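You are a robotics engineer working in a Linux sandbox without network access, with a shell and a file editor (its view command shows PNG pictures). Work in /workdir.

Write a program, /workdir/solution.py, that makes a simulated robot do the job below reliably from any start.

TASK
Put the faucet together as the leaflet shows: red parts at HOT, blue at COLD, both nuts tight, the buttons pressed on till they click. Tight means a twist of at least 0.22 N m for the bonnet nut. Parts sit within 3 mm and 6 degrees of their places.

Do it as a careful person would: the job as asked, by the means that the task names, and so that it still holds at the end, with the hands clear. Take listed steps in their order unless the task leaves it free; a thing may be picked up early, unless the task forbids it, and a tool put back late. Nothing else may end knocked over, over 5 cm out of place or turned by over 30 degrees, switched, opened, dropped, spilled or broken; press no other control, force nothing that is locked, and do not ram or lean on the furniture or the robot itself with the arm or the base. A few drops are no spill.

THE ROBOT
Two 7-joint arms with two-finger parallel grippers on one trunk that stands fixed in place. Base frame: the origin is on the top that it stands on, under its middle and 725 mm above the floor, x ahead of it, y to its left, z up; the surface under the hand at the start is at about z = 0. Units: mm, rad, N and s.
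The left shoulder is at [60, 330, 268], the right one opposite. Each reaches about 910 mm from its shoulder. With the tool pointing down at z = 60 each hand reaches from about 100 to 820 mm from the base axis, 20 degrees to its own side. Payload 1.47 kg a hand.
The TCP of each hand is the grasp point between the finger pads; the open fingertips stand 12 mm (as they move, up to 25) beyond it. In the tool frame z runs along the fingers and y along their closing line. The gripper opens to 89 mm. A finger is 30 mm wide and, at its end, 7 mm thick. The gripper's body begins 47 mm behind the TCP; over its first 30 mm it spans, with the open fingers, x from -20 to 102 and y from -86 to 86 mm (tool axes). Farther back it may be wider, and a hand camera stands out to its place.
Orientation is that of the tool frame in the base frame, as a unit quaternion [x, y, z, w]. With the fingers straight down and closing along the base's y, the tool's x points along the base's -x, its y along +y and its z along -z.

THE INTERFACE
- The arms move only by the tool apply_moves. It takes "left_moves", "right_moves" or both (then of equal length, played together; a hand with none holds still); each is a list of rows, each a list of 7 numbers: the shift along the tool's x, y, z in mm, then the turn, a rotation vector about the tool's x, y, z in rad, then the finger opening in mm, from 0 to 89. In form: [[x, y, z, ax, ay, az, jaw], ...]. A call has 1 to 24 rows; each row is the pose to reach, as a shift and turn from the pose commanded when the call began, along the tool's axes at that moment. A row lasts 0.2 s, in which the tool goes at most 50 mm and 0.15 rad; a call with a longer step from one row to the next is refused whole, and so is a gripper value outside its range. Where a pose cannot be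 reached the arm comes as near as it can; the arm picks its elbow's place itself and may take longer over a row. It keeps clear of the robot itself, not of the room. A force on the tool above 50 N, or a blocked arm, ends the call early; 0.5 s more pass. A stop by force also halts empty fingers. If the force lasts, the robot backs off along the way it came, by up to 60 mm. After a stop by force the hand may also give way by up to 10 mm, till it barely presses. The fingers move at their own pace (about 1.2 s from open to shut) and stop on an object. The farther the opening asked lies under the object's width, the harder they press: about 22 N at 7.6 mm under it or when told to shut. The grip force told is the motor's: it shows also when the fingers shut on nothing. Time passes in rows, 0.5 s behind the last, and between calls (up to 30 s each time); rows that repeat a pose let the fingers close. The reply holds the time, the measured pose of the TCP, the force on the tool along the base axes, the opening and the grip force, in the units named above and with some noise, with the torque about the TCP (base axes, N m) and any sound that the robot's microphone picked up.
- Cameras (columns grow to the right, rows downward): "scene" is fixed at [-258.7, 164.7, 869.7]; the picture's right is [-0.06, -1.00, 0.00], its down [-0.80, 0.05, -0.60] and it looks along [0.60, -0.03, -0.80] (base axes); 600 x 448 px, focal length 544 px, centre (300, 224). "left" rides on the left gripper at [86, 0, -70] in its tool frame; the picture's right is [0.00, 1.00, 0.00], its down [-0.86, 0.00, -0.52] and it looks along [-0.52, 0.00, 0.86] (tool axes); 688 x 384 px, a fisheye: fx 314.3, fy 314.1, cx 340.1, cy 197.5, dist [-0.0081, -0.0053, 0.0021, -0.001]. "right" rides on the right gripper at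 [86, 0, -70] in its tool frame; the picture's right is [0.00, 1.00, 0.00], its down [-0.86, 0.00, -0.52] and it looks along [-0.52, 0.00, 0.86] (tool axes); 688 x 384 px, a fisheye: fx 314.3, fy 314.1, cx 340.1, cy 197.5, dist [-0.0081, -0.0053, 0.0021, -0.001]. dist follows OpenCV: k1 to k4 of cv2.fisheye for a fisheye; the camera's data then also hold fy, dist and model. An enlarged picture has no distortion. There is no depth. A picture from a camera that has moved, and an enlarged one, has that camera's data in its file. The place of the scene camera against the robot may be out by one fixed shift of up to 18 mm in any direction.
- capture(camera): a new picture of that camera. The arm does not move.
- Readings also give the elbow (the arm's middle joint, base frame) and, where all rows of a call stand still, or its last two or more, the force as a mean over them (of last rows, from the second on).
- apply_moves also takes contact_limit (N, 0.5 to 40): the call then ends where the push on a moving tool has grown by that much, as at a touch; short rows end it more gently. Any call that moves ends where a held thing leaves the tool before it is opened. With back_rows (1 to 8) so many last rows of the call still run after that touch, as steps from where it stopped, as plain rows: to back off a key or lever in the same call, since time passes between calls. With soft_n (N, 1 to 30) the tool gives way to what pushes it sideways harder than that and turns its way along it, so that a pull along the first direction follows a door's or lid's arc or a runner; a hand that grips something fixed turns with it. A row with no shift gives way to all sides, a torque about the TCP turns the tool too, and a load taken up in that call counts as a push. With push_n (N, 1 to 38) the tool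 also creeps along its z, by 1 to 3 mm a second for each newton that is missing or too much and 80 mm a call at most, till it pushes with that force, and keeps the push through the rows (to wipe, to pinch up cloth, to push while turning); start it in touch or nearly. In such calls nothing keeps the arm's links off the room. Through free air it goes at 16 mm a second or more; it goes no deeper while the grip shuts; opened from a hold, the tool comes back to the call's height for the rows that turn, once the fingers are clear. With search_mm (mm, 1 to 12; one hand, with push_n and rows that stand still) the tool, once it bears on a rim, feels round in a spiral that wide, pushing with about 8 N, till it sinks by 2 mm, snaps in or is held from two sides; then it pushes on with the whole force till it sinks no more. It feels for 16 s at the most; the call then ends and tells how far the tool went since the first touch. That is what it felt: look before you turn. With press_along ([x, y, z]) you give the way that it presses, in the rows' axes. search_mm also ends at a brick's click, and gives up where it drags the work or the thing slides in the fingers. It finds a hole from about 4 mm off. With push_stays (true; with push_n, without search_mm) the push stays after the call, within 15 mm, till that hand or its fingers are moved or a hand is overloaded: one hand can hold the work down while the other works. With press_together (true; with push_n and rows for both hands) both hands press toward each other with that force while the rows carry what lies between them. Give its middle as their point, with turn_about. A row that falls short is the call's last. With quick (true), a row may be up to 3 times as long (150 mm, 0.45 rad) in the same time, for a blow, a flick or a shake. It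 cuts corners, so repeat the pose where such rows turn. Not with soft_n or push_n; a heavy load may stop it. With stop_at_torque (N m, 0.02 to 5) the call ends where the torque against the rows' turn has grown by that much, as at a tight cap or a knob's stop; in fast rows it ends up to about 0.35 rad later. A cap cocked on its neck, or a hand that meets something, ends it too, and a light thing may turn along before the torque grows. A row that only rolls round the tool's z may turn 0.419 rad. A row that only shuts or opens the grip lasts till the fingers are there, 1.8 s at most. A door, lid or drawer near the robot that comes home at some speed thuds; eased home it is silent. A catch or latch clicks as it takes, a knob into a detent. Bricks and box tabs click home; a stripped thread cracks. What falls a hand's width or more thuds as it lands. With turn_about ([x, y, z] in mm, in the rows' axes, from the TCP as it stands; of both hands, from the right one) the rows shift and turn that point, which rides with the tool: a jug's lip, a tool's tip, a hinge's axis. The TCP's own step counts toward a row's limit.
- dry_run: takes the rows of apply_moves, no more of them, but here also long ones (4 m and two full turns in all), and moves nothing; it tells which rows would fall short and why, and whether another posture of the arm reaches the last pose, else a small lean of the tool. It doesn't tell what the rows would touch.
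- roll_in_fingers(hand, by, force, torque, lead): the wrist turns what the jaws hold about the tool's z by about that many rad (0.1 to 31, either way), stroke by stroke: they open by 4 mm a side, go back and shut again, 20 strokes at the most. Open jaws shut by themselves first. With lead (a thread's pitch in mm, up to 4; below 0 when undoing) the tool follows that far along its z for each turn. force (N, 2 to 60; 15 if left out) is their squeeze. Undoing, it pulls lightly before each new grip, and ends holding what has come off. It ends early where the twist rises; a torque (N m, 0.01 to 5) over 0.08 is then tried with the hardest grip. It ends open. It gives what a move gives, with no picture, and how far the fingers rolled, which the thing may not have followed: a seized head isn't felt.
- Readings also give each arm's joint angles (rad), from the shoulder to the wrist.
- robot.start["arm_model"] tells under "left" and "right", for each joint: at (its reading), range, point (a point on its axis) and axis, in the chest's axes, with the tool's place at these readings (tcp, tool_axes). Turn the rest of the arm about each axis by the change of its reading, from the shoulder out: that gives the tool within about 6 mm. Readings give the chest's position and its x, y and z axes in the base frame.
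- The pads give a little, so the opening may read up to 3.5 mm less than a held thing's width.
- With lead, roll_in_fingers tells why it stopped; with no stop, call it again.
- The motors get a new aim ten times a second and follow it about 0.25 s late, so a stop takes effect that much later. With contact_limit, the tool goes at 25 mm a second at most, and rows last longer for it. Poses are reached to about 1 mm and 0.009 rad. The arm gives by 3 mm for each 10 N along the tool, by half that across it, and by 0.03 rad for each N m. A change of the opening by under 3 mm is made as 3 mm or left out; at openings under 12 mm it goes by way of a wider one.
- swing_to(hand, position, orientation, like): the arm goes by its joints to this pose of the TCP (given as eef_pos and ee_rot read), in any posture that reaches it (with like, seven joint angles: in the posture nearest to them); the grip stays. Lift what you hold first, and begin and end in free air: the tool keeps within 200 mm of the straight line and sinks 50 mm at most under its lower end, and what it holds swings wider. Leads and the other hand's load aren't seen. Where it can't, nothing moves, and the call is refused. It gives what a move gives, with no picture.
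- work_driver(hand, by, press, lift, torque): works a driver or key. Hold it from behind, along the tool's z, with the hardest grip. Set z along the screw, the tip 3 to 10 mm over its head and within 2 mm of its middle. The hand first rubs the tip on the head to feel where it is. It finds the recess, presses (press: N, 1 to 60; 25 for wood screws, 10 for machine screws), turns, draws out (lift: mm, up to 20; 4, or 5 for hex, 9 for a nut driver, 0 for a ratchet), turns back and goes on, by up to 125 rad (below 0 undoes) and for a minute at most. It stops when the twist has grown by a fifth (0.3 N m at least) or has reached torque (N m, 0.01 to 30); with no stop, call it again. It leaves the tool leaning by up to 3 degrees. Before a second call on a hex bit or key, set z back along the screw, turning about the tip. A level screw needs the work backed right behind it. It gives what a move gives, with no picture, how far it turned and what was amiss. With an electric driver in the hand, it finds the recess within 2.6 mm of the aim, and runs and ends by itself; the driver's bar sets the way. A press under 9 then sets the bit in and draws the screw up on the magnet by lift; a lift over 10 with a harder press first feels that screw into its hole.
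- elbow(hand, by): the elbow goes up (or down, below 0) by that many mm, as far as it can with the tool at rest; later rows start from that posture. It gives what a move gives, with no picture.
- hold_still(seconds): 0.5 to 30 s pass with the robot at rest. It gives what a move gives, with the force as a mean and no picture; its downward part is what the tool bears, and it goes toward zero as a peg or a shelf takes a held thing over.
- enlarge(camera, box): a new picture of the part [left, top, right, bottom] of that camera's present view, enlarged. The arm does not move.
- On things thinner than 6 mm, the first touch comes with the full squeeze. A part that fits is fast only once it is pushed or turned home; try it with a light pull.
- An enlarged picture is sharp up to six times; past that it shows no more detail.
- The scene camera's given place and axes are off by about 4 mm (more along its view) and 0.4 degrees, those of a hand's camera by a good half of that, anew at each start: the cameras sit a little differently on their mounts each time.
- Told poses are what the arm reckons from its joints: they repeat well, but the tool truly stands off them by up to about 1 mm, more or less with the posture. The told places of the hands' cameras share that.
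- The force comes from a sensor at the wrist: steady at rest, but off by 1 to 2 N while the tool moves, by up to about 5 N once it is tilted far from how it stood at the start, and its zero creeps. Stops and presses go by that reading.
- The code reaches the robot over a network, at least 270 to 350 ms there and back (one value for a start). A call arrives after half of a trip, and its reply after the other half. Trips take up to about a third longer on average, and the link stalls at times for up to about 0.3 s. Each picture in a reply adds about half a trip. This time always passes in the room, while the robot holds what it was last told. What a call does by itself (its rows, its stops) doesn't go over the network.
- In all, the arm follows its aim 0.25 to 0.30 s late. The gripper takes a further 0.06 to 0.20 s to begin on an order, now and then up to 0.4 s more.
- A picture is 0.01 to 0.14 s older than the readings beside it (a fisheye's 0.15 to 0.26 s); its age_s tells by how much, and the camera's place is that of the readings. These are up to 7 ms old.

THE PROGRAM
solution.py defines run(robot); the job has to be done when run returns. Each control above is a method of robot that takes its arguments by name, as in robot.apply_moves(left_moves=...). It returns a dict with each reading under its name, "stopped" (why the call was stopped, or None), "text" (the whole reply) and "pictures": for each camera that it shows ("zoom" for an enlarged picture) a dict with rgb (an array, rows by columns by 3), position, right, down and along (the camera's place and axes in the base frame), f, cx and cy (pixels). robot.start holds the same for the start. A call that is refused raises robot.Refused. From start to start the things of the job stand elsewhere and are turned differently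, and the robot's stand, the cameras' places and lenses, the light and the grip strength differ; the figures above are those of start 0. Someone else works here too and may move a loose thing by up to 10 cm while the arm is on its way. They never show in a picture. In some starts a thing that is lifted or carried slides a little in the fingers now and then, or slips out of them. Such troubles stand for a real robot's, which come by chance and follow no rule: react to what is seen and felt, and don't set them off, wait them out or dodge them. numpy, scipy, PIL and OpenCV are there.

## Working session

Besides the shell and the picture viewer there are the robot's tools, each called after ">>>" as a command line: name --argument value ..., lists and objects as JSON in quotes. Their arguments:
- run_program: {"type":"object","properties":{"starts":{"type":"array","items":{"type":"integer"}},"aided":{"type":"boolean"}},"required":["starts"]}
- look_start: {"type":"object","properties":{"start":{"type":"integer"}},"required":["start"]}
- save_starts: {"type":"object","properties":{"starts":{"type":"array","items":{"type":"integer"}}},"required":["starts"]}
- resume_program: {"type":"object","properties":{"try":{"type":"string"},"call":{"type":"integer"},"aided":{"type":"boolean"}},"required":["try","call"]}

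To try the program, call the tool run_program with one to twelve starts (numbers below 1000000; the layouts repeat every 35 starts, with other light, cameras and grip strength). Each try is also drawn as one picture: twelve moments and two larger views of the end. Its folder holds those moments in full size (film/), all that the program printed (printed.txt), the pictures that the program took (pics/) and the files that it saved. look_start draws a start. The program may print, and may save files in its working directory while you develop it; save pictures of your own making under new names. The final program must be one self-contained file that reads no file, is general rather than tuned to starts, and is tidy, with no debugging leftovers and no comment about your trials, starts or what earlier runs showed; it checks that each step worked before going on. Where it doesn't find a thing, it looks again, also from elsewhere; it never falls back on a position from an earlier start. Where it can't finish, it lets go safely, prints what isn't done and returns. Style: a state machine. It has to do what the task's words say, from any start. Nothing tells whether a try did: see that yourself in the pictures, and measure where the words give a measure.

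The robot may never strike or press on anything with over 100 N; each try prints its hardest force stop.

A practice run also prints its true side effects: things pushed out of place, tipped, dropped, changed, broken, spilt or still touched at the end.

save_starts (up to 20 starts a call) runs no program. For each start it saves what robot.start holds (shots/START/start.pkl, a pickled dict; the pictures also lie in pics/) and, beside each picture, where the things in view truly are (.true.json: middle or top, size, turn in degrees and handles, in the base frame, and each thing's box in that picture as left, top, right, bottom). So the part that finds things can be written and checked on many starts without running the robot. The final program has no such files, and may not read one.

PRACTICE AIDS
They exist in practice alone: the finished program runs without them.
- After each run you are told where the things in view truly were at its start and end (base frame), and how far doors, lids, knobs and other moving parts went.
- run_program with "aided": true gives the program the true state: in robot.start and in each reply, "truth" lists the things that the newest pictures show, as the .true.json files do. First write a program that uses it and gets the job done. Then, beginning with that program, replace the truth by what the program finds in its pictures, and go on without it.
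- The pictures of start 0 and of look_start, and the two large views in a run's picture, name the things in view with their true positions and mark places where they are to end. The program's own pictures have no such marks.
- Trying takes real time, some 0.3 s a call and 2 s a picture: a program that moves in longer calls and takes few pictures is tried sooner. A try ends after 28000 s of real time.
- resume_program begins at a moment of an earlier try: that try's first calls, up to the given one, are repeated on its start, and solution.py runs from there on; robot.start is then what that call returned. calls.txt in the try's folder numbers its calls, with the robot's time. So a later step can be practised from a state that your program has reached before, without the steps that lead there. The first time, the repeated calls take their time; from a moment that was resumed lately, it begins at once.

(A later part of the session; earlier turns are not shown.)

```bash
cd /workdir/dev; cat p5_room.py p6_arm.py
```

```text
# --------------------------------------------------------------------------
# What stands in the way, and the room that the hand needs
# --------------------------------------------------------------------------

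class Solid:
    """An upright box with rounded corners; its +x face may lean back by that many mm."""

    def __init__(self, frame, middle, half, top, rounding=0.0, bottom=-1000.0, lean=0.0):
        self.frame = Frame(frame.world([*middle, 0.0]), frame.yaw)
        self.half, self.top, self.rounding, self.bottom, self.lean = half, top, rounding, bottom, lean

    def corners(self):
        rim = np.clip(circle(math.sqrt(2), 0.0, around(32))[:, :2], -1, 1) * self.half
        rim = rim + circle(self.rounding, 0.0, around(32))[:, :2]
        upper = np.column_stack([np.minimum(rim[:, 0], self.half[0] + self.rounding - self.lean), rim[:, 1]])
        return self.frame.world(np.vstack([np.column_stack([ring, np.full(32, z)])
                                           for ring, z in ((rim, max(self.bottom, 0.0)), (upper, self.top))]))


def column(place, radius, top, bottom=-1000.0):
    return Solid(Frame(at_height(place, 0), 0), (0, 0), (0, 0), top, radius, bottom)


class Room:
    def __init__(self, solids):
        self.solids = solids
        self.table = np.array([[*s.frame.origin[:2], math.cos(s.frame.yaw), math.sin(s.frame.yaw), *s.half,
                                s.rounding, s.top, s.bottom, s.lean / s.top] for s in solids], np.float32).T

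    def distances(self, points):
        """From each point to the nearest solid; below 0 inside one."""
        middle_x, middle_y, cos, sin, half_x, half_y, rounding, top, bottom, lean = self.table
        x, y, z = np.asarray(points, np.float32).T[:, :, None]
        x, y = (x - middle_x) * cos + (y - middle_y) * sin, (y - middle_y) * cos - (x - middle_x) * sin
        out_x, out_y = np.maximum((x + lean * z - half_x) / np.hypot(1, lean), -x - half_x), np.abs(y) - half_y
        level = beyond(out_x, out_y) - rounding
        return beyond(level, np.maximum(z - top, bottom - z)).min(1)

    def shade(self, view):
        """The pixels of a view that the solids cover."""
        canvas = np.zeros(view.rgb.shape[:2], np.uint8)
        for solid in self.solids:
            corners = solid.corners()
            corners = corners[unit(corners - view.position) @ view.axes[:, 2] > 0.05]
            if len(corners) > 2:
                fill_hull(canvas, view.project(corners), 1)
        return canvas > 0


def beyond(a, b):
    return np.sqrt(np.maximum(a, 0) ** 2 + np.maximum(b, 0) ** 2) + np.minimum(np.maximum(a, b), 0)


BASE = Frame((0, 0, 0), 0)
TRUNK = [column((0, 0), 52, 66), Solid(BASE, (-14, 0), (98, 30), 103, bottom=78),
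         Solid(BASE, (-100, 0), (132, 0), 900, rounding=22, lean=243)]


def faucet_solids(faucet):
    solids = [Solid(faucet, (0, 0), (27, 81), 53), column(faucet.world([ROD_BEHIND, 0, 0]), 7.5, TUBE_TOP + 1)]
    solids += [Solid(faucet, (middle, 0), (half, 4), top, 6.5, bottom) for middle, half, top, bottom in (
        (4, 4, 97, 0), (23, 3, 106, 70), (48, 11, 115, 84), (86, 16, 124, 85))]
    for side in (1, -1):
        seat = faucet.world([0, side * SEAT_OFFSET, 0])
        solids += [column(seat, 21, 70), column(seat, 16, SEAT_TOP + 1)]
    return solids


def lattice(low, high, step):
    """Points on the faces of a box."""
    points = np.stack(np.meshgrid(*[np.linspace(a, b, math.ceil((b - a) / step) + 1) for a, b in zip(low, high)]), -1)
    points = points.reshape(-1, 3)
    return points[np.any((points == low) | (points == high), axis=1)]


HAND_BODY = np.vstack([
    lattice((-20, -52, -100), (27, 52, -47), 18), lattice((-34, -55, -160), (34, 55, -100), 34),
    lattice((-54, -22, -122), (-29, 22, -82), 22), lattice((45, -24, -115), (109, 24, -50), 17),
    lathe((48, -160), (48, -210), (48, -260), sides=10)])
LINK_RADIUS = 58.0


def tip_depth(width):
    """How far the fingertips stand beyond the TCP."""
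    return float(np.interp(width, (0, 8, 20, 38, 60, 89), (24.3, 24.9, 25.1, 24.2, 20.9, 12.3)))


def finger_pieces(width):
    """Both fingers as convex pieces in the tool's frame."""
    inner, tip = width / 2, tip_depth(width)
    knuckle = np.array([0.0, np.interp(width, (20, 46, 89), (61, 72, 86)), -np.interp(width, (20, 46, 89), (47, 54, 72))])
    pivot = np.array([0.0, inner + 22, tip - 42])
    link = np.vstack([np.linspace(pivot, knuckle, 5) + [x, 0, 0] for x in (-10, 10)] + [cuboid((-10, inner + 7, -47), (10, 30 + inner, -47))])
    pieces = [lattice((-15, inner, tip - 50), (15, inner + 7, tip), 10),
              lattice((-10, inner + 7, tip - 45), (10, inner + 15, tip - 9), 12), link]
    return pieces + [piece * [1, -1, 1] for piece in pieces]


@functools.lru_cache(maxsize=64)
def hand_points(width):
    return np.vstack(finger_pieces(width) + [HAND_BODY])


# --------------------------------------------------------------------------
# An arm with its gripper and camera
# --------------------------------------------------------------------------

class Setback(Exception):
    """A step went otherwise than planned."""


class Dropped(Setback):
    """The part has left the fingers."""


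class Arm:
    def __init__(self, robot, name, sign):
        self.robot, self.name, self.sign = robot, name, sign
        self.chain = Chain(robot.start["arm_model"][name], np.array(robot.start["chest position"], float), sign)
        self.held = self.in_hand = self.held_width = self.faucet = None
        self.parked = False
        self.heard = ""
        self.read(robot.start)
        self.aim, self.jaw = self.tool, self.width
        self.lens = robot.start["pictures"][name]
        self.mount = self.tool.inverse().carrying(Pose(self.lens["position"], camera_axes(self.lens)))
        self.mount_error = np.zeros(6)

    def read(self, reply):
        self.tool = Pose(reply[f"{self.name}_eef_pos"], Rotation.from_quat(reply[f"{self.name}_ee_rot"]).as_matrix())
        self.joints = np.array(reply[f"{self.name}_joint angles"], float)
        self.width = float(reply[f"{self.name}_width"])
        self.heard += " ".join(line for line in reply.get("text", "").splitlines() if line.startswith("heard"))
        log_reply(self, reply)  #dev

    def arrive(self, reply, goal):
        """Takes in the reply to a move; tells whether the tool got there."""
        self.read(reply)
        self.parked = False
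        there = not reply["stopped"] and goal is not None and np.linalg.norm(self.tool.origin - goal.origin) < 4 and (
            np.linalg.norm(rotvec(goal.axes.T @ self.tool.axes)) < 0.05)
        self.aim = goal if there else self.tool
        if self.held and self.jaw == 0 and self.width < 0.6 * self.held_width:
            raise Dropped(f"the {self.held} left the fingers")
        return there

    def swing(self, goal, joints):
        note("swing", self.name, goal.origin, np.degrees([yaw_of(goal.axes), math.pi - goal.tilt()]))  #dev
        reply = self.robot.swing_to(hand=self.name, position=goal.origin.tolist(), like=joints.tolist(),
                                    orientation=Rotation.from_matrix(goal.axes).as_quat().tolist())
        if not self.arrive(reply, goal):
            raise Setback(f"the {self.name} arm's swing ended short: {reply['stopped']}")

    def rows(self, poses):
        back = self.aim.inverse()
        return [[*step.origin.tolist(), *rotvec(step.axes).tolist(), float(self.jaw)]
                for step in map(back.carrying, poses)]

    def follow(self, poses, **options):
        """Goes through the poses; tells whether it reached the last."""
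        while poses:
            part, poses = poses[:24], poses[24:]
            note("move", self.name, part[-1].origin, self.jaw, options)  #dev
            reply = self.robot.apply_moves(**{f"{self.name}_moves": self.rows(part)}, **options)
            if not self.arrive(reply, None if "push_n" in options else part[-1]):
                return False
        return True

    def way(self, goal, step=30.0, start=None):
        """Poses along the straight line to the goal."""
        start = start or self.aim
        shift, rotation = goal.origin - start.origin, rotvec(goal.axes @ start.axes.T)
        count = max(1, math.ceil(max(np.linalg.norm(shift) / step, np.linalg.norm(rotation) / 0.12)))
        return [start.turned(rotation * k / count, start.origin).moved(shift * k / count) for k in range(1, count + 1)]

    def go(self, goal, step=30.0, **options):
        return self.follow(self.way(goal, step), **options)

    def grip(self, jaw):
        if jaw == 0 or abs(jaw - self.width) >= 3:
            self.jaw = jaw
            self.follow([self.aim])

    def let_go(self):
        self.held = None
        self.grip(float(np.clip(self.width + PLAY, 22, 89)))

    def push(self, force, rows=3, **options):
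        """Presses straight down."""
        if self.aim.axes[2, 2] > -0.99:
            options["press_along"] = (-self.aim.axes[2]).tolist()
        self.follow([self.aim] * rows, push_n=force, **options)

    def screw(self, by, **options):
        """Turns what lies between the jaws along its thread; tells whether the twist rose and ended it."""
        reply = self.robot.roll_in_fingers(hand=self.name, by=by, force=20, lead=math.copysign(THREAD_LEAD, by), **options)
        self.held = None
        self.arrive(reply, None)
        self.jaw = self.width
        note("turned", reply["stopped"], "|", [line for line in reply["text"].splitlines() if "rolled" in line])  #dev
        return "twist" in (reply["stopped"] or "")

    def posture(self, goal):
        return self.chain.posture(goal.origin, goal.axes)

    def links(self, joints):
        """The middles of balls that fill the arm from the shoulder on, and the tool's pose."""
        points, axes, tcp, tool_axes = self.chain.forward(joints)
        inward = -self.sign * axes[1]
        balls = [np.linspace(points[1] + 60 * inward, points[2], 4), np.linspace(points[3], points[4], 7),
                 points[3] + np.outer((40, -40), axes[3]), points[5] + np.outer((30, -30), axes[5])]
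        return np.vstack(balls), Pose(tcp, tool_axes)

    def clearance(self, room, joints, width, load=None):
        """The least gap between the room's solids and the arm, the hand or the points of its load."""
        (_, *balls), tool = self.links(joints)
        points = hand_points(round(width))
        gaps = room.distances(np.vstack([balls, tool.world(points if load is None else np.vstack([points, load]))]))
        return min(gaps[:len(balls)].min() - LINK_RADIUS, gaps[len(balls):].min())

    def load(self):
        return self.in_hand.world(self.held.kind.shape.points[::3]) if self.held else None

    def solids(self, joints):
        balls, tool = self.links(joints)
        balls = np.vstack([balls, tool.world([[0, 0, -20], [0, 0, -100], [0, 0, -200], [60, 0, -90]])])
        return [column(ball, LINK_RADIUS, ball[2] + LINK_RADIUS, ball[2] - LINK_RADIUS) for ball in balls]

    def foot(self):
        return column(self.chain.shoulder, 64, 200)

    def view(self, picture):
        return corrected_view(picture, self.tool.axes, self.mount_error)

    def capture(self):
        return self.view(self.robot.capture(camera=self.name)["pictures"][self.name])

    def enlarge(self, point, half):
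        """A picture of the surroundings of a point."""
        camera = self.tool.carrying(self.mount)
        wide = View(self.lens, camera.origin, camera.axes)
        reach = int(np.clip(half * wide.scale(point), 24, 190))
        x, y = np.clip(wide.project(point), reach, wide.size - reach).astype(int).tolist()
        picture = self.robot.enlarge(camera=self.name, box=[x - reach, y - reach, x + reach, y + reach])["pictures"]["zoom"]
        log_zoom(self, picture, point)  #dev
        return picture

    def fingers_in(self, view):
        canvas = np.zeros(view.rgb.shape[:2], np.uint8)
        for piece in finger_pieces(self.width):
            fill_hull(canvas, view.project(self.tool.world(piece)), 1)
        return cv2.dilate(canvas, np.ones((7, 7)))


def corrected_view(picture, tool_axes, error):
    """The view of a camera that sits off its told place by a shift and a turn in the tool's axes."""
    return View(picture, picture["position"] + tool_axes @ error[:3], turn(tool_axes @ error[3:6]) @ camera_axes(picture))


def calibrate(sightings, faucet):
    """The camera's mounting error and the faucet's frame that suit the sightings of the seats, or None."""
    def misses(values):
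        frame = Frame([*values[6:8], 0.0], values[8])
        found = []
        for picture, tool_axes, side, pixel in sightings:
            view, seat = corrected_view(picture, tool_axes, values), frame.world([0, side * SEAT_OFFSET, SEAT_TOP])
            found.extend((view.project(seat) - pixel) / view.scale(seat) / 0.2)
        return np.concatenate([found, values[:3] / 2.5, values[3:6] / 0.005])

    fit = least_squares(misses, [0] * 6 + [*faucet.origin[:2], faucet.yaw], loss="soft_l1",
                        x_scale=[1] * 3 + [0.005] * 3 + [1, 1, 0.01])
    note("calibrate", fit.x[:3], fit.x[3:6] * 1000, fit.x[6:8], np.degrees(fit.x[8]), 0.2 * fit.fun[:-6])  #dev
    agreeing = np.sum(np.linalg.norm(fit.fun[:-6].reshape(-1, 2), axis=1) < 3)
    return (fit.x[:6], Frame([*fit.x[6:8], 0.0], fit.x[8])) if agreeing >= 7 else None
```

```bash
cd /workdir/dev; cat p7_bench.py
```

```text
# --------------------------------------------------------------------------
# What is known of the bench
# --------------------------------------------------------------------------

class Kind:
    """How a kind of part is gripped, and the heights of its foot on the way to its place.

    grip and floor are heights on the part: the pads' middle, and the lowest place for the fingertips.
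    Let go at a tilt of up to tipping, it falls upright. It enters its place at entry, comes to rest at
    rest and ends at home, turned by one of spins against the faucet. There the fingertips can feel its
    top when they are open by straddle."""

    def __init__(self, name, count, *, grip, floor, tipping, entry, rest, home, spins, straddle=0):
        self.name, self.shape, self.count = name, SHAPES[name], count
        self.grip, self.floor, self.tipping = grip, floor, tipping
        self.entry, self.rest, self.home, self.spins, self.straddle = entry, rest, home, spins, straddle
        self.gripped = self.shape.points if name == "handle" else self.shape.pieces[-1][1]


STEM_TOP = 125.0
CARTRIDGE = Kind("cartridge", 2, grip=60, floor=42, tipping=0.06,
                 entry=SEAT_TOP, rest=56.2, home=56.2, spins=(QUARTER, -QUARTER))
NUT = Kind("nut", 2, grip=7, floor=2, tipping=0.7, entry=STEM_TOP, rest=76.8, home=72.6, spins=around(4), straddle=27)
HANDLE = Kind("handle", 2, grip=15, floor=2, tipping=0.35, entry=STEM_TOP, rest=96, home=96, spins=around(4), straddle=15)
BUTTON = Kind("button", 2, grip=6, floor=2, tipping=0.55, entry=STEM_TOP, rest=120.8, home=120, spins=around(24))
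ROD = Kind("rod", 1, grip=76, floor=45, tipping=0, entry=TUBE_TOP, rest=56, home=56, spins=around(12))
KINDS = (CARTRIDGE, NUT, HANDLE, BUTTON, ROD)


class Part:
    def __init__(self, kind, paint, pose, level=0.0, sleeved=False):
        self.kind, self.paint, self.pose, self.level = kind, paint, pose, level
        self.looks = SHAPES["rod in sleeve"] if sleeved else kind.shape
        self.lettered = self.has_room = self.mounted = False

    def __str__(self):
        return f"{self.paint or ''} {self.kind.name}".strip()

    def middle(self):
        return self.pose.world(self.kind.shape.middle)

    def upright(self):
        return self.pose.tilt() < 0.2

    def engaged(self):
        """Whether it sits in or on its place, short of home."""
        return self.mounted and self.level < self.kind.home + 12

    def level_axis(self):
        """Whether it stands on its foot or on its head."""
        return math.sin(self.pose.tilt()) < 0.2

    def solids(self, margin):
        pieces = [self.pose.world(points) for _, points in self.kind.shape.pieces]
        if self.kind is HANDLE and self.level_axis():
            frame, top = Frame(at_height(self.pose.origin, 0), bearing(self.pose.axes[:, 0])), np.vstack(pieces)[:, 2].max()
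            return [Solid(frame, (0, 0), half, top + 1, radius + margin)
                    for half, radius in (((0, 0), 12), ((22, 0), 7), ((0, 22), 7))]
        return [column(p.mean(0), np.linalg.norm((p - p.mean(0))[:, :2], axis=1).max() + margin, p[:, 2].max() + 1)
                for p in ([np.vstack(pieces)] if self.kind is HANDLE else pieces[-3:])]


class Step:
    """One part to be put in place, on the HOT or COLD side or (the rod) between them."""

    def __init__(self, kind, side, label):
        self.kind, self.side, self.label = kind, side, label
        self.paint = {"HOT": "red", "COLD": "blue"}[label] if kind in (CARTRIDGE, BUTTON) else None
        self.setbacks, self.shunned = 0, []

    def __str__(self):
        return f"{self.paint or ''} {self.kind.name} at {self.label}".strip()

    def place(self, faucet, z):
        return faucet.world([0 if self.side else ROD_BEHIND, self.side * SEAT_OFFSET, z])

    def result(self, faucet):
        return Part(self.kind, self.paint, Pose(self.place(faucet, self.kind.home), faucet.axes))

    def takes(self, part):
        return part.kind is self.kind and part.paint == self.paint


class Bench:
    def __init__(self, faucet, leaflet, block, looks):
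        self.faucet, self.leaflet, self.block = faucet, leaflet, block
        self.loose, self.placed, self.strangers = [], [], []
        self.rod_in_sleeve = True
        self.back = faucet.local(leaflet.world([[-LEAFLET_HALF[0], side * LEAFLET_HALF[1], 0] for side in (1, -1)]))[:, 0].min()
        self.points = np.dstack([*np.meshgrid(GRID_X, GRID_Y, indexing="ij"), np.zeros((len(GRID_X), len(GRID_Y)))])
        table = plan_view(looks, lambda look: look.table, 0.0, np.nanmax)
        gaps = Room(self.furniture() + self.wall()).distances(self.points.reshape(-1, 3)).reshape(table.shape)
        self.bare = (table > 0.5) & (gaps > 0)
        self.unseen = self.open_ground()

    def open_ground(self):
        return (self.faucet.local_grid()[0] > self.back) & (GRID_X[:, None] > -60)

    def board(self):
        return Solid(self.faucet, BOARD_MIDDLE, np.add(BOARD_HALF, 1), BOARD_TOP)

    def wooden(self):
        return [self.board(), Solid(self.block, (0, 0), np.add(BLOCK_HALF, 4), BLOCK_TOP)]

    def stand(self):
        return Solid(self.leaflet, (0, 0), np.add(LEAFLET_HALF, 12), LEAFLET_TOP + 10, lean=LEAFLET_LEAN)

    def wall(self):
        return [Solid(self.faucet, (self.back - 1000, 0), (1000, 3000), 3000)]

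    def furniture(self):
        return TRUNK + self.wooden() + [self.stand()] + faucet_solids(self.faucet)

    def solids(self):
        sleeve = [column(self.block.world([*BLOCK_ROD, 0]), 12, 41)]
        placed = [solid for part in self.placed for solid in part.solids(0.5)]
        return self.furniture() + self.wall() + sleeve + self.strangers + placed

    def closeup(self, arm, point, half, paint):
        """An enlarged view of the surroundings of a point."""
        view = arm.view(arm.enlarge(point, half))
        known = [solid for part in self.placed for solid in part.solids(2)]
        known += [column(self.faucet.world([0, side * SEAT_OFFSET, 0]), 17, SEAT_TOP, 66) for side in (1, -1)]
        known = Room(known).shade(view) & (arm.held is None)
        screens = Room(self.wooden() + faucet_solids(self.faucet))
        return Closeup(view, paint, arm.fingers_in(view), Room(self.wooden()).shade(view), known, screens)

    def levels(self, view, pixel):
        """The places at which a thing at this pixel may lie: on the table, the board or the block."""
        tops = [Room([solid]) for solid in self.wooden()]
        places = [at_height(view.on_level(pixel, level + 10), level) for level in (0.0, BOARD_TOP, BLOCK_TOP)]
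        found = [place for place, top in zip(places[1:], tops) if top.distances([place - 5 * UP])[0] < 0]
        return found + [places[0]] * bool(Room(self.wooden()).distances([places[0]])[0] > -15)

    def note_rod(self):
        looks = SHAPES["rod in sleeve"]
        pose = looks.resting(np.eye(3), self.block.world([*BLOCK_ROD, BLOCK_TOP]))
        self.loose.append(Part(ROD, None, pose, BLOCK_TOP, sleeved=True))

    def lacks(self):
        return [kind for kind in KINDS if sum(part.kind is kind for part in self.loose + self.placed) < kind.count]

    def note_stranger(self, view, pixel):
        """Keeps the hand away from a thing of unknown height that shows at a pixel."""
        if Room(self.furniture()).distances([view.on_level(pixel, 0.0)])[0] > 50 and len(self.strangers) < 24:
            self.strangers += [column(view.on_level(pixel, z), 35, z + 25) for z in (40, 105, 170)]

    def free_places(self, room, shoulder, hint):
        """Bare spots of the table within easy reach, the roomiest and nearest to the hint first."""
        spots = self.points[::5, ::5][ndimage.binary_erosion(self.bare, iterations=12)[::5, ::5]]
        gaps = np.minimum(room.distances(spots + 5 * UP), room.distances(spots + 90 * UP))
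        cost = 0.5 * np.linalg.norm(spots[:, :2] - hint[:2], axis=1) + 5 * np.maximum(110 - gaps, 0)
        cost += 3 * np.maximum(np.abs(np.linalg.norm(spots[:, :2] - shoulder[:2], axis=1) - 460) - 110, 0)
        cost += 3 * np.maximum(200 - spots[:, 0], 0)
        places = []
        for spot in spots[np.argsort(cost)]:
            if len(places) < 8 and all(apart(spot, place) > 70 for place in places):
                places.append(spot)
        return places

    def spot(self, look, feet):
        """Pixels of blobs that may be loose parts, each with the (kind, paint) that it could be and its area."""
        view = look.view
        never = Room(TRUNK + feet + [self.stand()]).shade(view)
        faucet = Room(faucet_solids(self.faucet) + [s for part in self.placed for s in part.solids(3)] + [
            Solid(self.faucet, (LABEL_AHEAD, side * SEAT_OFFSET), np.add(LABEL_HALF, 4), BOARD_TOP, bottom=BOARD_TOP)
            for side in (1, -1)] + [column(self.block.world([*BLOCK_ROD, 0]), 16, 85, BLOCK_TOP)]).shade(view)
        wood = cv2.dilate(Room(self.wooden()).shade(view).astype(np.uint8), np.ones((5, 5))) > 0
        calm = cv2.medianBlur(np.clip(80 * look.value, 0, 255).astype(np.uint8), 31) / 80
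        odd = (np.abs(look.value - calm) > 0.3 * calm) & look.seen & ~wood
        classes = [(look.red, 50, [(CARTRIDGE, "red"), (BUTTON, "red")]),
                   (look.blue, 50, [(CARTRIDGE, "blue"), (BUTTON, "blue")]),
                   (look.brass, 200, [(NUT, None)]),
                   (look.white & ~wood, 200, [(HANDLE, None), (NUT, None)])]
        if not self.rod_in_sleeve:
            classes.append((odd, 40, [(ROD, None)]))
        blobs = []
        for mask, least, kinds in classes:
            mask = cv2.morphologyEx((mask & ~never & ~faucet).astype(np.uint8), cv2.MORPH_CLOSE, np.ones((5, 5)))
            count, _, stats, pixels = cv2.connectedComponentsWithStats(mask)
            for (_, _, width, height, area), pixel in zip(stats[1:], pixels[1:]):
                place = view.on_level(pixel, 10.0)
                scale = view.scale(place)
                if (least < area / scale ** 2 < 6000 and max(width, height) / scale < 120 and view.shows(pixel, 8)
                        and view.rays(pixel)[2] < -0.55 and self.faucet.local(place)[0] > self.back):
                    blobs.append((pixel, kinds, area / scale ** 2))
        pixels = view.project(self.points)
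        shown = sample((look.seen & ~never & ~faucet & ~wood).astype(np.uint8), pixels) > 0
        self.unseen &= ~(shown & view.shows(pixels, 20) & (unit(self.points - view.position)[..., 2] < -0.65))
        return blobs

    def knows(self, view, pixel):
        for part in self.loose:
            ends = view.project(part.pose.world(np.linspace(0, part.kind.shape.height, 6)[:, None] * UP))
            if np.linalg.norm(ends - pixel, axis=1).min() < (part.kind.shape.radius + 7) * view.scale(part.pose.origin):
                return True
        return False

    def next_sight(self, hint, spread):
        """The middle of the likeliest ground that hasn't been seen, or None."""
        weight = np.exp(-np.sum((self.points[..., :2] - hint[:2]) ** 2, -1) / spread ** 2) + 0.01 * near(self.faucet.origin, 600)
        gain = ndimage.gaussian_filter(self.unseen * weight, 15) * self.unseen
        if gain.max() < 0.002:
            return None
        place = self.points[np.unravel_index(np.argmax(gain), gain.shape)]
        self.unseen &= ~near(place, 40)
        return place
```

```bash
cd /workdir/dev; cat p8_plan.py
```

```text
# --------------------------------------------------------------------------
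# Moving the arms through the room
# --------------------------------------------------------------------------

CRUISE, HOVER = 180.0, 188.0


def lowest(tool, width):
    """The height of the hand's lowest point; the body counts as lower than it is."""
    heights = tool.world(hand_points(round(width)))[:, 2]
    return min(heights.min(), heights[-len(HAND_BODY):].min() - 5)


def fits(arm, room, tool, width, gap):
    """The arm's clearance with the tool at a pose, or None if it is under the gap or the pose is out of reach."""
    if room.distances(tool.world(hand_points(round(width)))).min() < gap:
        return None
    joints = arm.posture(tool)
    clearance = None if joints is None else arm.clearance(room, joints, width)
    return clearance if clearance is not None and clearance >= gap else None


def waypoints(arm, goal):
    """Poses in free air through which a way to the goal may lead."""
    shoulder, poses, twists = arm.chain.shoulder, [], []
    for end in (arm.tool, goal):
        outward, reach = bearing(end.origin - shoulder), apart(end.origin, shoulder)
        twists.append(wrap(yaw_of(end.axes) - outward))
        poses += [Pose(at_height(shoulder + radius * heading(outward), z), end.axes)
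                  for radius in {reach, np.clip(reach, 300, 600)} for z in (240, 310, 430) if z > end.origin[2] + 15]
    return poses + [Pose(at_height(shoulder + radius * heading(outward), z), pointing_down(outward + np.mean(twists)))
                    for outward in arm.sign * np.radians(np.arange(-100, 81, 30))
                    for radius, z in ((280, 300), (280, 460), (420, 460), (540, 300))]


class Roadmap:
    """Postures between an arm's present one (the first) and a goal (the last), with the swings that join them."""

    def __init__(self, arm, room, goal):
        self.arm, self.room, self.load = arm, room, arm.load()
        nodes = [(pose, arm.posture(pose)) for pose in waypoints(arm, goal)]
        self.nodes = [(arm.tool, arm.joints), *(node for node in nodes if node[1] is not None), (goal, arm.posture(goal))]
        self.ends = [(pose, joints, arm.clearance(room, joints, arm.width, self.load))
                     for pose, joints in (self.nodes[0], self.nodes[-1])]
        self.barred = set()

    def length(self, a, b):
        return np.abs((self.nodes[a][1] - self.nodes[b][1]) * [1, 1, 1, 1, 0.6, 0.6, 0.3]).max()

    def clear(self, a, b, gap):
        """Whether a swing keeps the gap and stays high, except where it sets out or arrives."""
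        arm, count = self.arm, 2 + int(self.length(a, b) / 0.05)
        for joints in np.linspace(self.nodes[a][1], self.nodes[b][1], count)[1:]:
            tool = arm.links(joints)[1]
            low = lowest(tool, arm.width) if self.load is None else tool.world(self.load)[:, 2].min()
            if low < CRUISE and min(apart(tool.origin, pose.origin) for pose, _, _ in self.ends) > 110:
                return False
            slack = min(start - 2 + 60 * np.abs(joints - posture)[:6].max() for _, posture, start in self.ends)
            if arm.clearance(self.room, joints, arm.width, self.load) < min(gap, slack):
                return False
        return True

    def route(self, first, gap):
        """The numbers of the nodes on the shortest clear way to the goal, or None."""
        last, reached, queue = len(self.nodes) - 1, set(), [(0.0, 0.0, [first])]
        while queue:
            _, cost, path = heapq.heappop(queue)
            if path[-1] in reached or len(path) > 1 and not self.clear(*path[-2:], gap):
                continue
            if path[-1] == last:
                return path
            reached.add(path[-1])
            for node in set(range(1, last + 1)) - reached:
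                if (path[-1], node) not in self.barred:
                    total = cost + 0.6 + self.length(path[-1], node)
                    heapq.heappush(queue, (total + (node != last) * (0.6 + self.length(node, last)), total, path + [node]))
        return None


class Mover:
    """Takes one arm at a time about the bench and keeps the other out of its way."""

    def __init__(self, robot, arms, bench):
        self.robot, self.arms, self.bench = robot, arms, bench

    def other(self, arm):
        return self.arms[arm is self.arms[0]]

    def room(self, without=None, extra=()):
        loose = [solid for part in self.bench.loose if part is not without for solid in part.solids(3)]
        return Room([*self.bench.solids(), *(arm.foot() for arm in self.arms), *loose, *extra])

    def swing_along(self, arm, goal):
        """Tells whether the arm found a way to the goal."""
        other, joints = self.other(arm), arm.posture(goal)
        rival = other.solids(other.joints)
        if joints is None or arm.clearance(Room(rival), joints, arm.width) < -10:
            return False
        roadmap, at = Roadmap(arm, self.room(extra=rival), goal), 0
        while len(roadmap.barred) < 3:
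            path = roadmap.route(at, 20) or roadmap.route(at, 6)
            if path is None:
                break
            for node in path[1:]:
                try:
                    arm.swing(*roadmap.nodes[node])
                except self.robot.Refused as refusal:
                    note("refused", str(refusal)[:300])  #dev
                    roadmap.barred.add((at, node))
                    break
                at = node
            else:
                return True
        return False

    def parking_places(self, arm, busy):
        """Yields places at which an arm can wait, first those that leave the most room to the busy solids."""
        room, rival, options = self.room(), Room(busy), []
        for (radius, z), yaw in itertools.product(((300, 420), (400, 480), (520, 480)), (30, 50, 70, 10, -10, -25, -50, 100)):
            yaw = arm.sign * math.radians(yaw)
            place = Pose(at_height(arm.chain.shoulder + radius * heading(yaw), z), pointing_down(yaw))
            gap = fits(arm, room, place, 89, 0)
            if gap is not None:
                options.append((min(gap, 60) + min(arm.clearance(rival, arm.posture(place), 89), 130), place))
        yield from (place for _, place in sorted(options, key=lambda option: -round(option[0])))

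    def park(self, arm, places):
        """Takes the arm to the first of the next few places that it can get to."""
        if any(self.swing_along(arm, place) for place in itertools.islice(places, 5)):
            arm.parked = True

    def travel(self, arm, goal):
        other, joints = self.other(arm), arm.posture(goal)
        if joints is None:
            raise Setback(f"the place is out of the {arm.name} arm's reach")
        busy = arm.solids(joints)
        places = self.parking_places(other, busy)
        if not other.parked or other.clearance(Room(busy), other.joints, 89) < 40:
            self.park(other, places)
        for _ in range(3):
            if self.swing_along(arm, goal):
                return
            self.park(other, places)
        raise Setback(f"there is no clear way for the {arm.name} arm")

    def rise(self, arm, height):
        """Lifts the hand straight up till it and its load are at the height, or as far as there is room."""
        low = arm.aim.world(arm.load())[:, 2].min() if arm.held else lowest(arm.aim, arm.width)
        room = self.room()
        gap = min(2.0, arm.clearance(room, arm.joints, arm.width) - 2)
        for share in (1.0, 0.7, 0.4) if height > low + 3 else ():
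            goal = arm.aim.moved(share * (height - low) * UP)
            if all(fits(arm, room, pose, arm.width, gap) is not None for pose in arm.way(goal)):
                arm.go(goal, step=25)
                return

    def vantages(self, place, preferred):
        """Yields arms with poses of their tools from which their cameras have a wide view of the place."""
        room, options, given = self.room(), [], []
        for arm in self.arms:
            outward = bearing(place - arm.chain.shoulder)
            for yaw, lean, distance in itertools.product(outward + around(8), (0.0, 0.3, 0.55), (340, 430)):
                axes = pointing_down(yaw, LOOK_DOWN + lean)
                origin = place - distance * axes @ arm.mount.axes[:, 2] - axes @ arm.mount.origin
                cost = 3 * lean + distance / 200 + 0.1 * abs(wrap(yaw - outward)) + 0.3 * (arm is not preferred)
                options.append((cost + self.trespass(arm, origin) / 20, arm, Pose(origin, axes)))
        for _, arm, tool in sorted(options, key=lambda option: option[0]):
            if all(np.linalg.norm(tool.origin - origin) > 80 for origin in given) and fits(arm, room, tool, 89, 30):
                given.append(tool.origin)
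                yield arm, tool

    def trespass(self, arm, point):
        """A cost for working close to the other arm's shoulder."""
        return 0.25 * max(0.0, 280 - apart(point, self.other(arm).chain.shoulder))


# --------------------------------------------------------------------------
# Choosing grips
# --------------------------------------------------------------------------

LOOK_DOWN = math.radians(31.2)
PLAY = 11.0


def lie_of(part):
    """The yaw to which a part's grips refer."""
    return bearing(part.pose.axes[:, 0 if part.level_axis() else 2])


class Grasp:
    """A way to take a part: the hand's yaw against the part, its pitch and its shift across the pads.

    The fingertips reach beyond the gripped point by bite."""

    def __init__(self, arm, part, yaw, pitch, shift):
        self.arm, self.part, self.yaw, self.pitch, self.shift = arm, part, yaw, pitch, shift
        kind, axes = part.kind, pointing_down(lie_of(part) + yaw, pitch)
        self.lengthwise = abs(axes[:, 1] @ part.pose.axes[:, 2]) > 0.5
        self.point = kind.shape.middle if self.lengthwise else kind.grip * UP
        self.width = float(np.ptp(part.pose.world(kind.shape.points if self.lengthwise else kind.gripped) @ axes[:, 1]))
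        self.opening = float(np.clip(self.width + PLAY, 22, 89))
        middle = part.pose.world(self.point) + shift * axes[:, 0]
        floor = part.pose.origin[2] + kind.floor if part.upright() else part.level + 1.6
        self.bite = min(15 if part.upright() else 7, (middle[2] - 15 * abs(axes[2, 0]) - floor) / -axes[2, 2])
        self.tool = Pose(middle + (self.bite - max(tip_depth(self.width), tip_depth(self.opening))) * axes[:, 2], axes)
        self.hover = self.gap = None

    def renewed(self):
        """The like grip on the part as it is now known to lie."""
        yaw = yaw_of(self.tool.axes) - lie_of(self.part)
        if not self.part.level_axis() or self.part.kind.shape.period:
            yaw -= wrap(yaw, QUARTER)
        return Grasp(self.arm, self.part, yaw, self.pitch, self.shift)

    def direct(self):
        """Whether the part can go to its place in this grip."""
        if self.part.kind is ROD:
            return self.part.pose.axes[:, 2] @ self.tool.axes[:, 2] < -0.7
        return self.part.upright() and self.pitch == 0 and self.shift == 0

    def in_hand(self, tool):
        """The part's pose in the tool's frame once the pads have squared it."""
        pose = tool.inverse().carrying(self.part.pose)
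        point, axis = pose.world(self.point), pose.axes[:, 2]
        if not self.lengthwise:
            pose = pose.turned(np.cross(axis, unit(axis * [1, 0, 1])), point)
            if self.part.kind is not HANDLE and not self.part.lettered:
                pose = pose.turned(wrap(bearing(pose.axes[1]), QUARTER) * pose.axes[:, 2], point)
        return pose.moved([0, -point[1], 0])

    def approach(self, room, least):
        """Finds a straight way in from free air that keeps at least that gap; tells whether there is one."""
        self.hover, self.gap = None, fits(self.arm, room, self.tool, self.opening, least)
        if self.gap is None or lowest(self.tool, self.width) < self.part.level * (self.part.level <= BOARD_TOP) + 1.2:
            return False
        start, self.gap = self.gap, least
        load = self.part.pose.world(self.part.kind.shape.points[::3])
        for lean in dict.fromkeys((self.pitch / 2, self.pitch, 0.0, self.pitch + 0.35, self.pitch - 0.35)):
            back, gap = -pointing_down(yaw_of(self.tool.axes), lean)[:, 2], start
            drawn, lifted = (min(room.distances(load + z * way).min() for z in (10, 25, 45, 70)) for way in (back, UP))
            for distance in range(22, 200, 22) if drawn >= min(lifted, 5) - 0.5 else ():
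                pose = self.tool.moved(distance * back)
                gap = min(gap, fits(self.arm, room, pose, self.opening, self.gap) or -np.inf)
                if gap <= self.gap:
                    break
                if distance > 150 or distance > 60 and room.distances(pose.world(hand_points(round(self.opening)))).min() > 20:
                    self.hover, self.gap = pose, gap
                    break
            if self.hover is not None and (self.gap > min(start - 1, 6) or self.part.level > 0):
                break
        return self.hover is not None


def grasps(arm, part):
    yaws = around(24 if part.level_axis() and not part.kind.shape.period else 4)
    if part.engaged() or part.looks is not part.kind.shape:
        slants = [(0, 0)]
    elif part.upright():
        slants = itertools.product((0, 8, -8, 15, -15, 30, -30, 45, 60), (0, 7, -7, 11, -11))
    else:
        slants = itertools.product(range(-35, 70, 5), (0, 6, -6, 11, -11))
    options = [Grasp(arm, part, yaw, math.radians(pitch), shift) for pitch, shift in slants for yaw in yaws]
    return [grasp for grasp in options if grasp.bite > 0.5]


def attitudes(part, in_hand, width):
    """Ways to set a held part down at the origin, as (cost, tool's pose), the best first.

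    The hand turns it about the closing line: upright, or so far that it falls upright; from its
    head onto its side; or not at all. Where the hand would meet the table, the part has a way to fall."""
    kind, axis, closing = part.kind, part.pose.axes[:, 2], part.pose.axes @ in_hand.axes[1]
    tilt = math.atan2(np.cross(UP, axis) @ closing, axis[2])
    goals = [(tilt, 60)]
    if abs(axis @ closing) < 0.5:
        goals += [(share * kind.tipping, 8 * abs(share)) for share in (0, 0.5, -0.5, 1, -1) if kind.tipping]
        goals += [(side * (QUARTER + extra), 30 + 60 * extra) for side in (1, -1) for extra in (0, 0.15)
                  if abs(tilt) > 2.2 or kind is ROD and part.upright()]
    options = []
    for goal, cost in goals:
        tool = kind.shape.resting(turn((goal - tilt) * closing) @ part.pose.axes, np.zeros(3)).carrying(in_hand.inverse())
        fall = max(0.0, 1.5 - lowest(tool, width))
        if tool.axes[2, 2] < -0.1:
            options.append((cost + 1.5 * fall + 80 * (fall > (2 if kind is CARTRIDGE else 7)), tool.moved(fall * UP)))
    return sorted(options, key=lambda option: option[0])


class Planner:
    """Finds grips that lead on to the part's place, or to a spot on the table where it can be gripped anew."""

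    def __init__(self, mover):
        self.mover, self.bench = mover, mover.bench

    def best_grasp(self, parts, step, busy_arm, least, extra=()):
        """The handiest grip on one of the parts; without a step, one for moving it aside."""
        options = []
        for part, arm in itertools.product(parts, self.mover.arms):
            room, place = self.mover.room(part, extra), part.pose.origin
            base = 3 * (arm is not busy_arm) + 40 * (not part.upright()) + self.mover.trespass(arm, place)
            base += 0.01 * abs(apart(place, arm.chain.shoulder) - 430)
            for grasp in grasps(arm, part):
                cost = base + 30 * (not grasp.direct()) + 12 * abs(grasp.pitch) + 0.3 * abs(grasp.shift)
                cost += 2 * max(0.0, 4 - grasp.bite) + 10 * grasp.lengthwise
                cost += 1.5 * abs(wrap(yaw_of(grasp.tool.axes) - bearing(place - arm.chain.shoulder)))
                cost += sum(20 + 30 * (np.linalg.norm(rotvec(failed.tool.axes.T @ grasp.tool.axes)) < 0.4)
                            for failed in (step.shunned if step else ())
                            if failed.arm is arm and apart(failed.tool.origin, place) < 60)
                options.append((cost, grasp, room))
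        best, lowest_cost = None, np.inf
        for cost, grasp, room in sorted(options, key=lambda option: option[0]):
            if cost >= lowest_cost:
                break
            ways = [] if step and grasp.direct() else attitudes(grasp.part, grasp.in_hand(grasp.tool), grasp.width)
            cost += ways[0][0] if ways else 0
            if cost < lowest_cost and grasp.approach(room, least):
                cost += 40 * math.exp(-grasp.gap / 5)
                if cost < lowest_cost and self.leads_on(grasp, step):
                    best, lowest_cost = grasp, cost
        note("grasp", best and (best.arm.name, str(best.part), best.tool.origin, np.degrees([yaw_of(best.tool.axes), best.pitch]), best.shift, round(float(best.gap), 1), round(float(best.bite), 1), round(float(lowest_cost))))  #dev
        return best

    def leads_on(self, grasp, step):
        hold = grasp.arm, grasp.part, grasp.in_hand(grasp.tool), grasp.width
        return (self.placing(*hold, step) if step and grasp.direct() else self.resting_place(*hold, 10)) is not None

    def placing(self, arm, part, in_hand, width, step):
        """The part's pose at its place that suits the arm best, or None."""
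        kind, room, options = part.kind, self.mover.room(part), []
        for turned in (0.0, math.pi)[:1 + (part.paint == "red")] if part.lettered else kind.spins:
            goal = Pose(step.place(arm.faucet, kind.rest), spin(arm.faucet.yaw + turned))
            tool = goal.carrying(in_hand.inverse())
            gap = fits(arm, room, tool, width + PLAY, 0.5)
            if gap is not None and fits(arm, room, tool.moved((HOVER - kind.rest) * UP), width, 10) is not None:
                wrist = abs(wrap(yaw_of(tool.axes) - bearing(tool.origin - arm.chain.shoulder)))
                options.append((8 * math.exp(-gap / 5) + (2 if kind is NUT else 0.5) * wrist, goal))
        return min(options, key=lambda option: option[0])[1] if options else None

    def resting_place(self, arm, part, in_hand, width, latitude=np.inf):
        """The tool's pose that sets the part down on bare table, costing at most latitude over the best way."""
        room, ways = self.mover.room(part), attitudes(part, in_hand, width)
        places = self.bench.free_places(room, arm.chain.shoulder, part.middle())
        for cost, tool in ways:
            for place, change in itertools.product(places * (cost <= ways[0][0] + latitude), sorted(wrap(around(8)), key=abs)):
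                facing = bearing(place - arm.chain.shoulder) - yaw_of(tool.axes)
                turned = tool.turned((facing + change) * UP, np.zeros(3)).moved(place)
                if all(fits(arm, room, turned.moved(z * UP), width + PLAY, 12) is not None for z in (0, 60)):
                    return turned
        return None

    def hemmed_in(self, steps):
        """A loose part that the hand could hardly get at once the steps before its own are done, or None."""
        faucet = self.bench.faucet
        for part in self.bench.loose:
            before = list(itertools.takewhile(lambda step, part=part: not step.takes(part), steps))
            if not part.has_room and 0 < len(before) < len(steps) and apart(part.pose.origin, faucet.origin) < 190:
                part.has_room = True
                solids = [solid for step in before for solid in step.result(faucet).solids(0.5)]
                if self.best_grasp([part], None, None, 5.0, solids) is None:
                    return part
        return None
```

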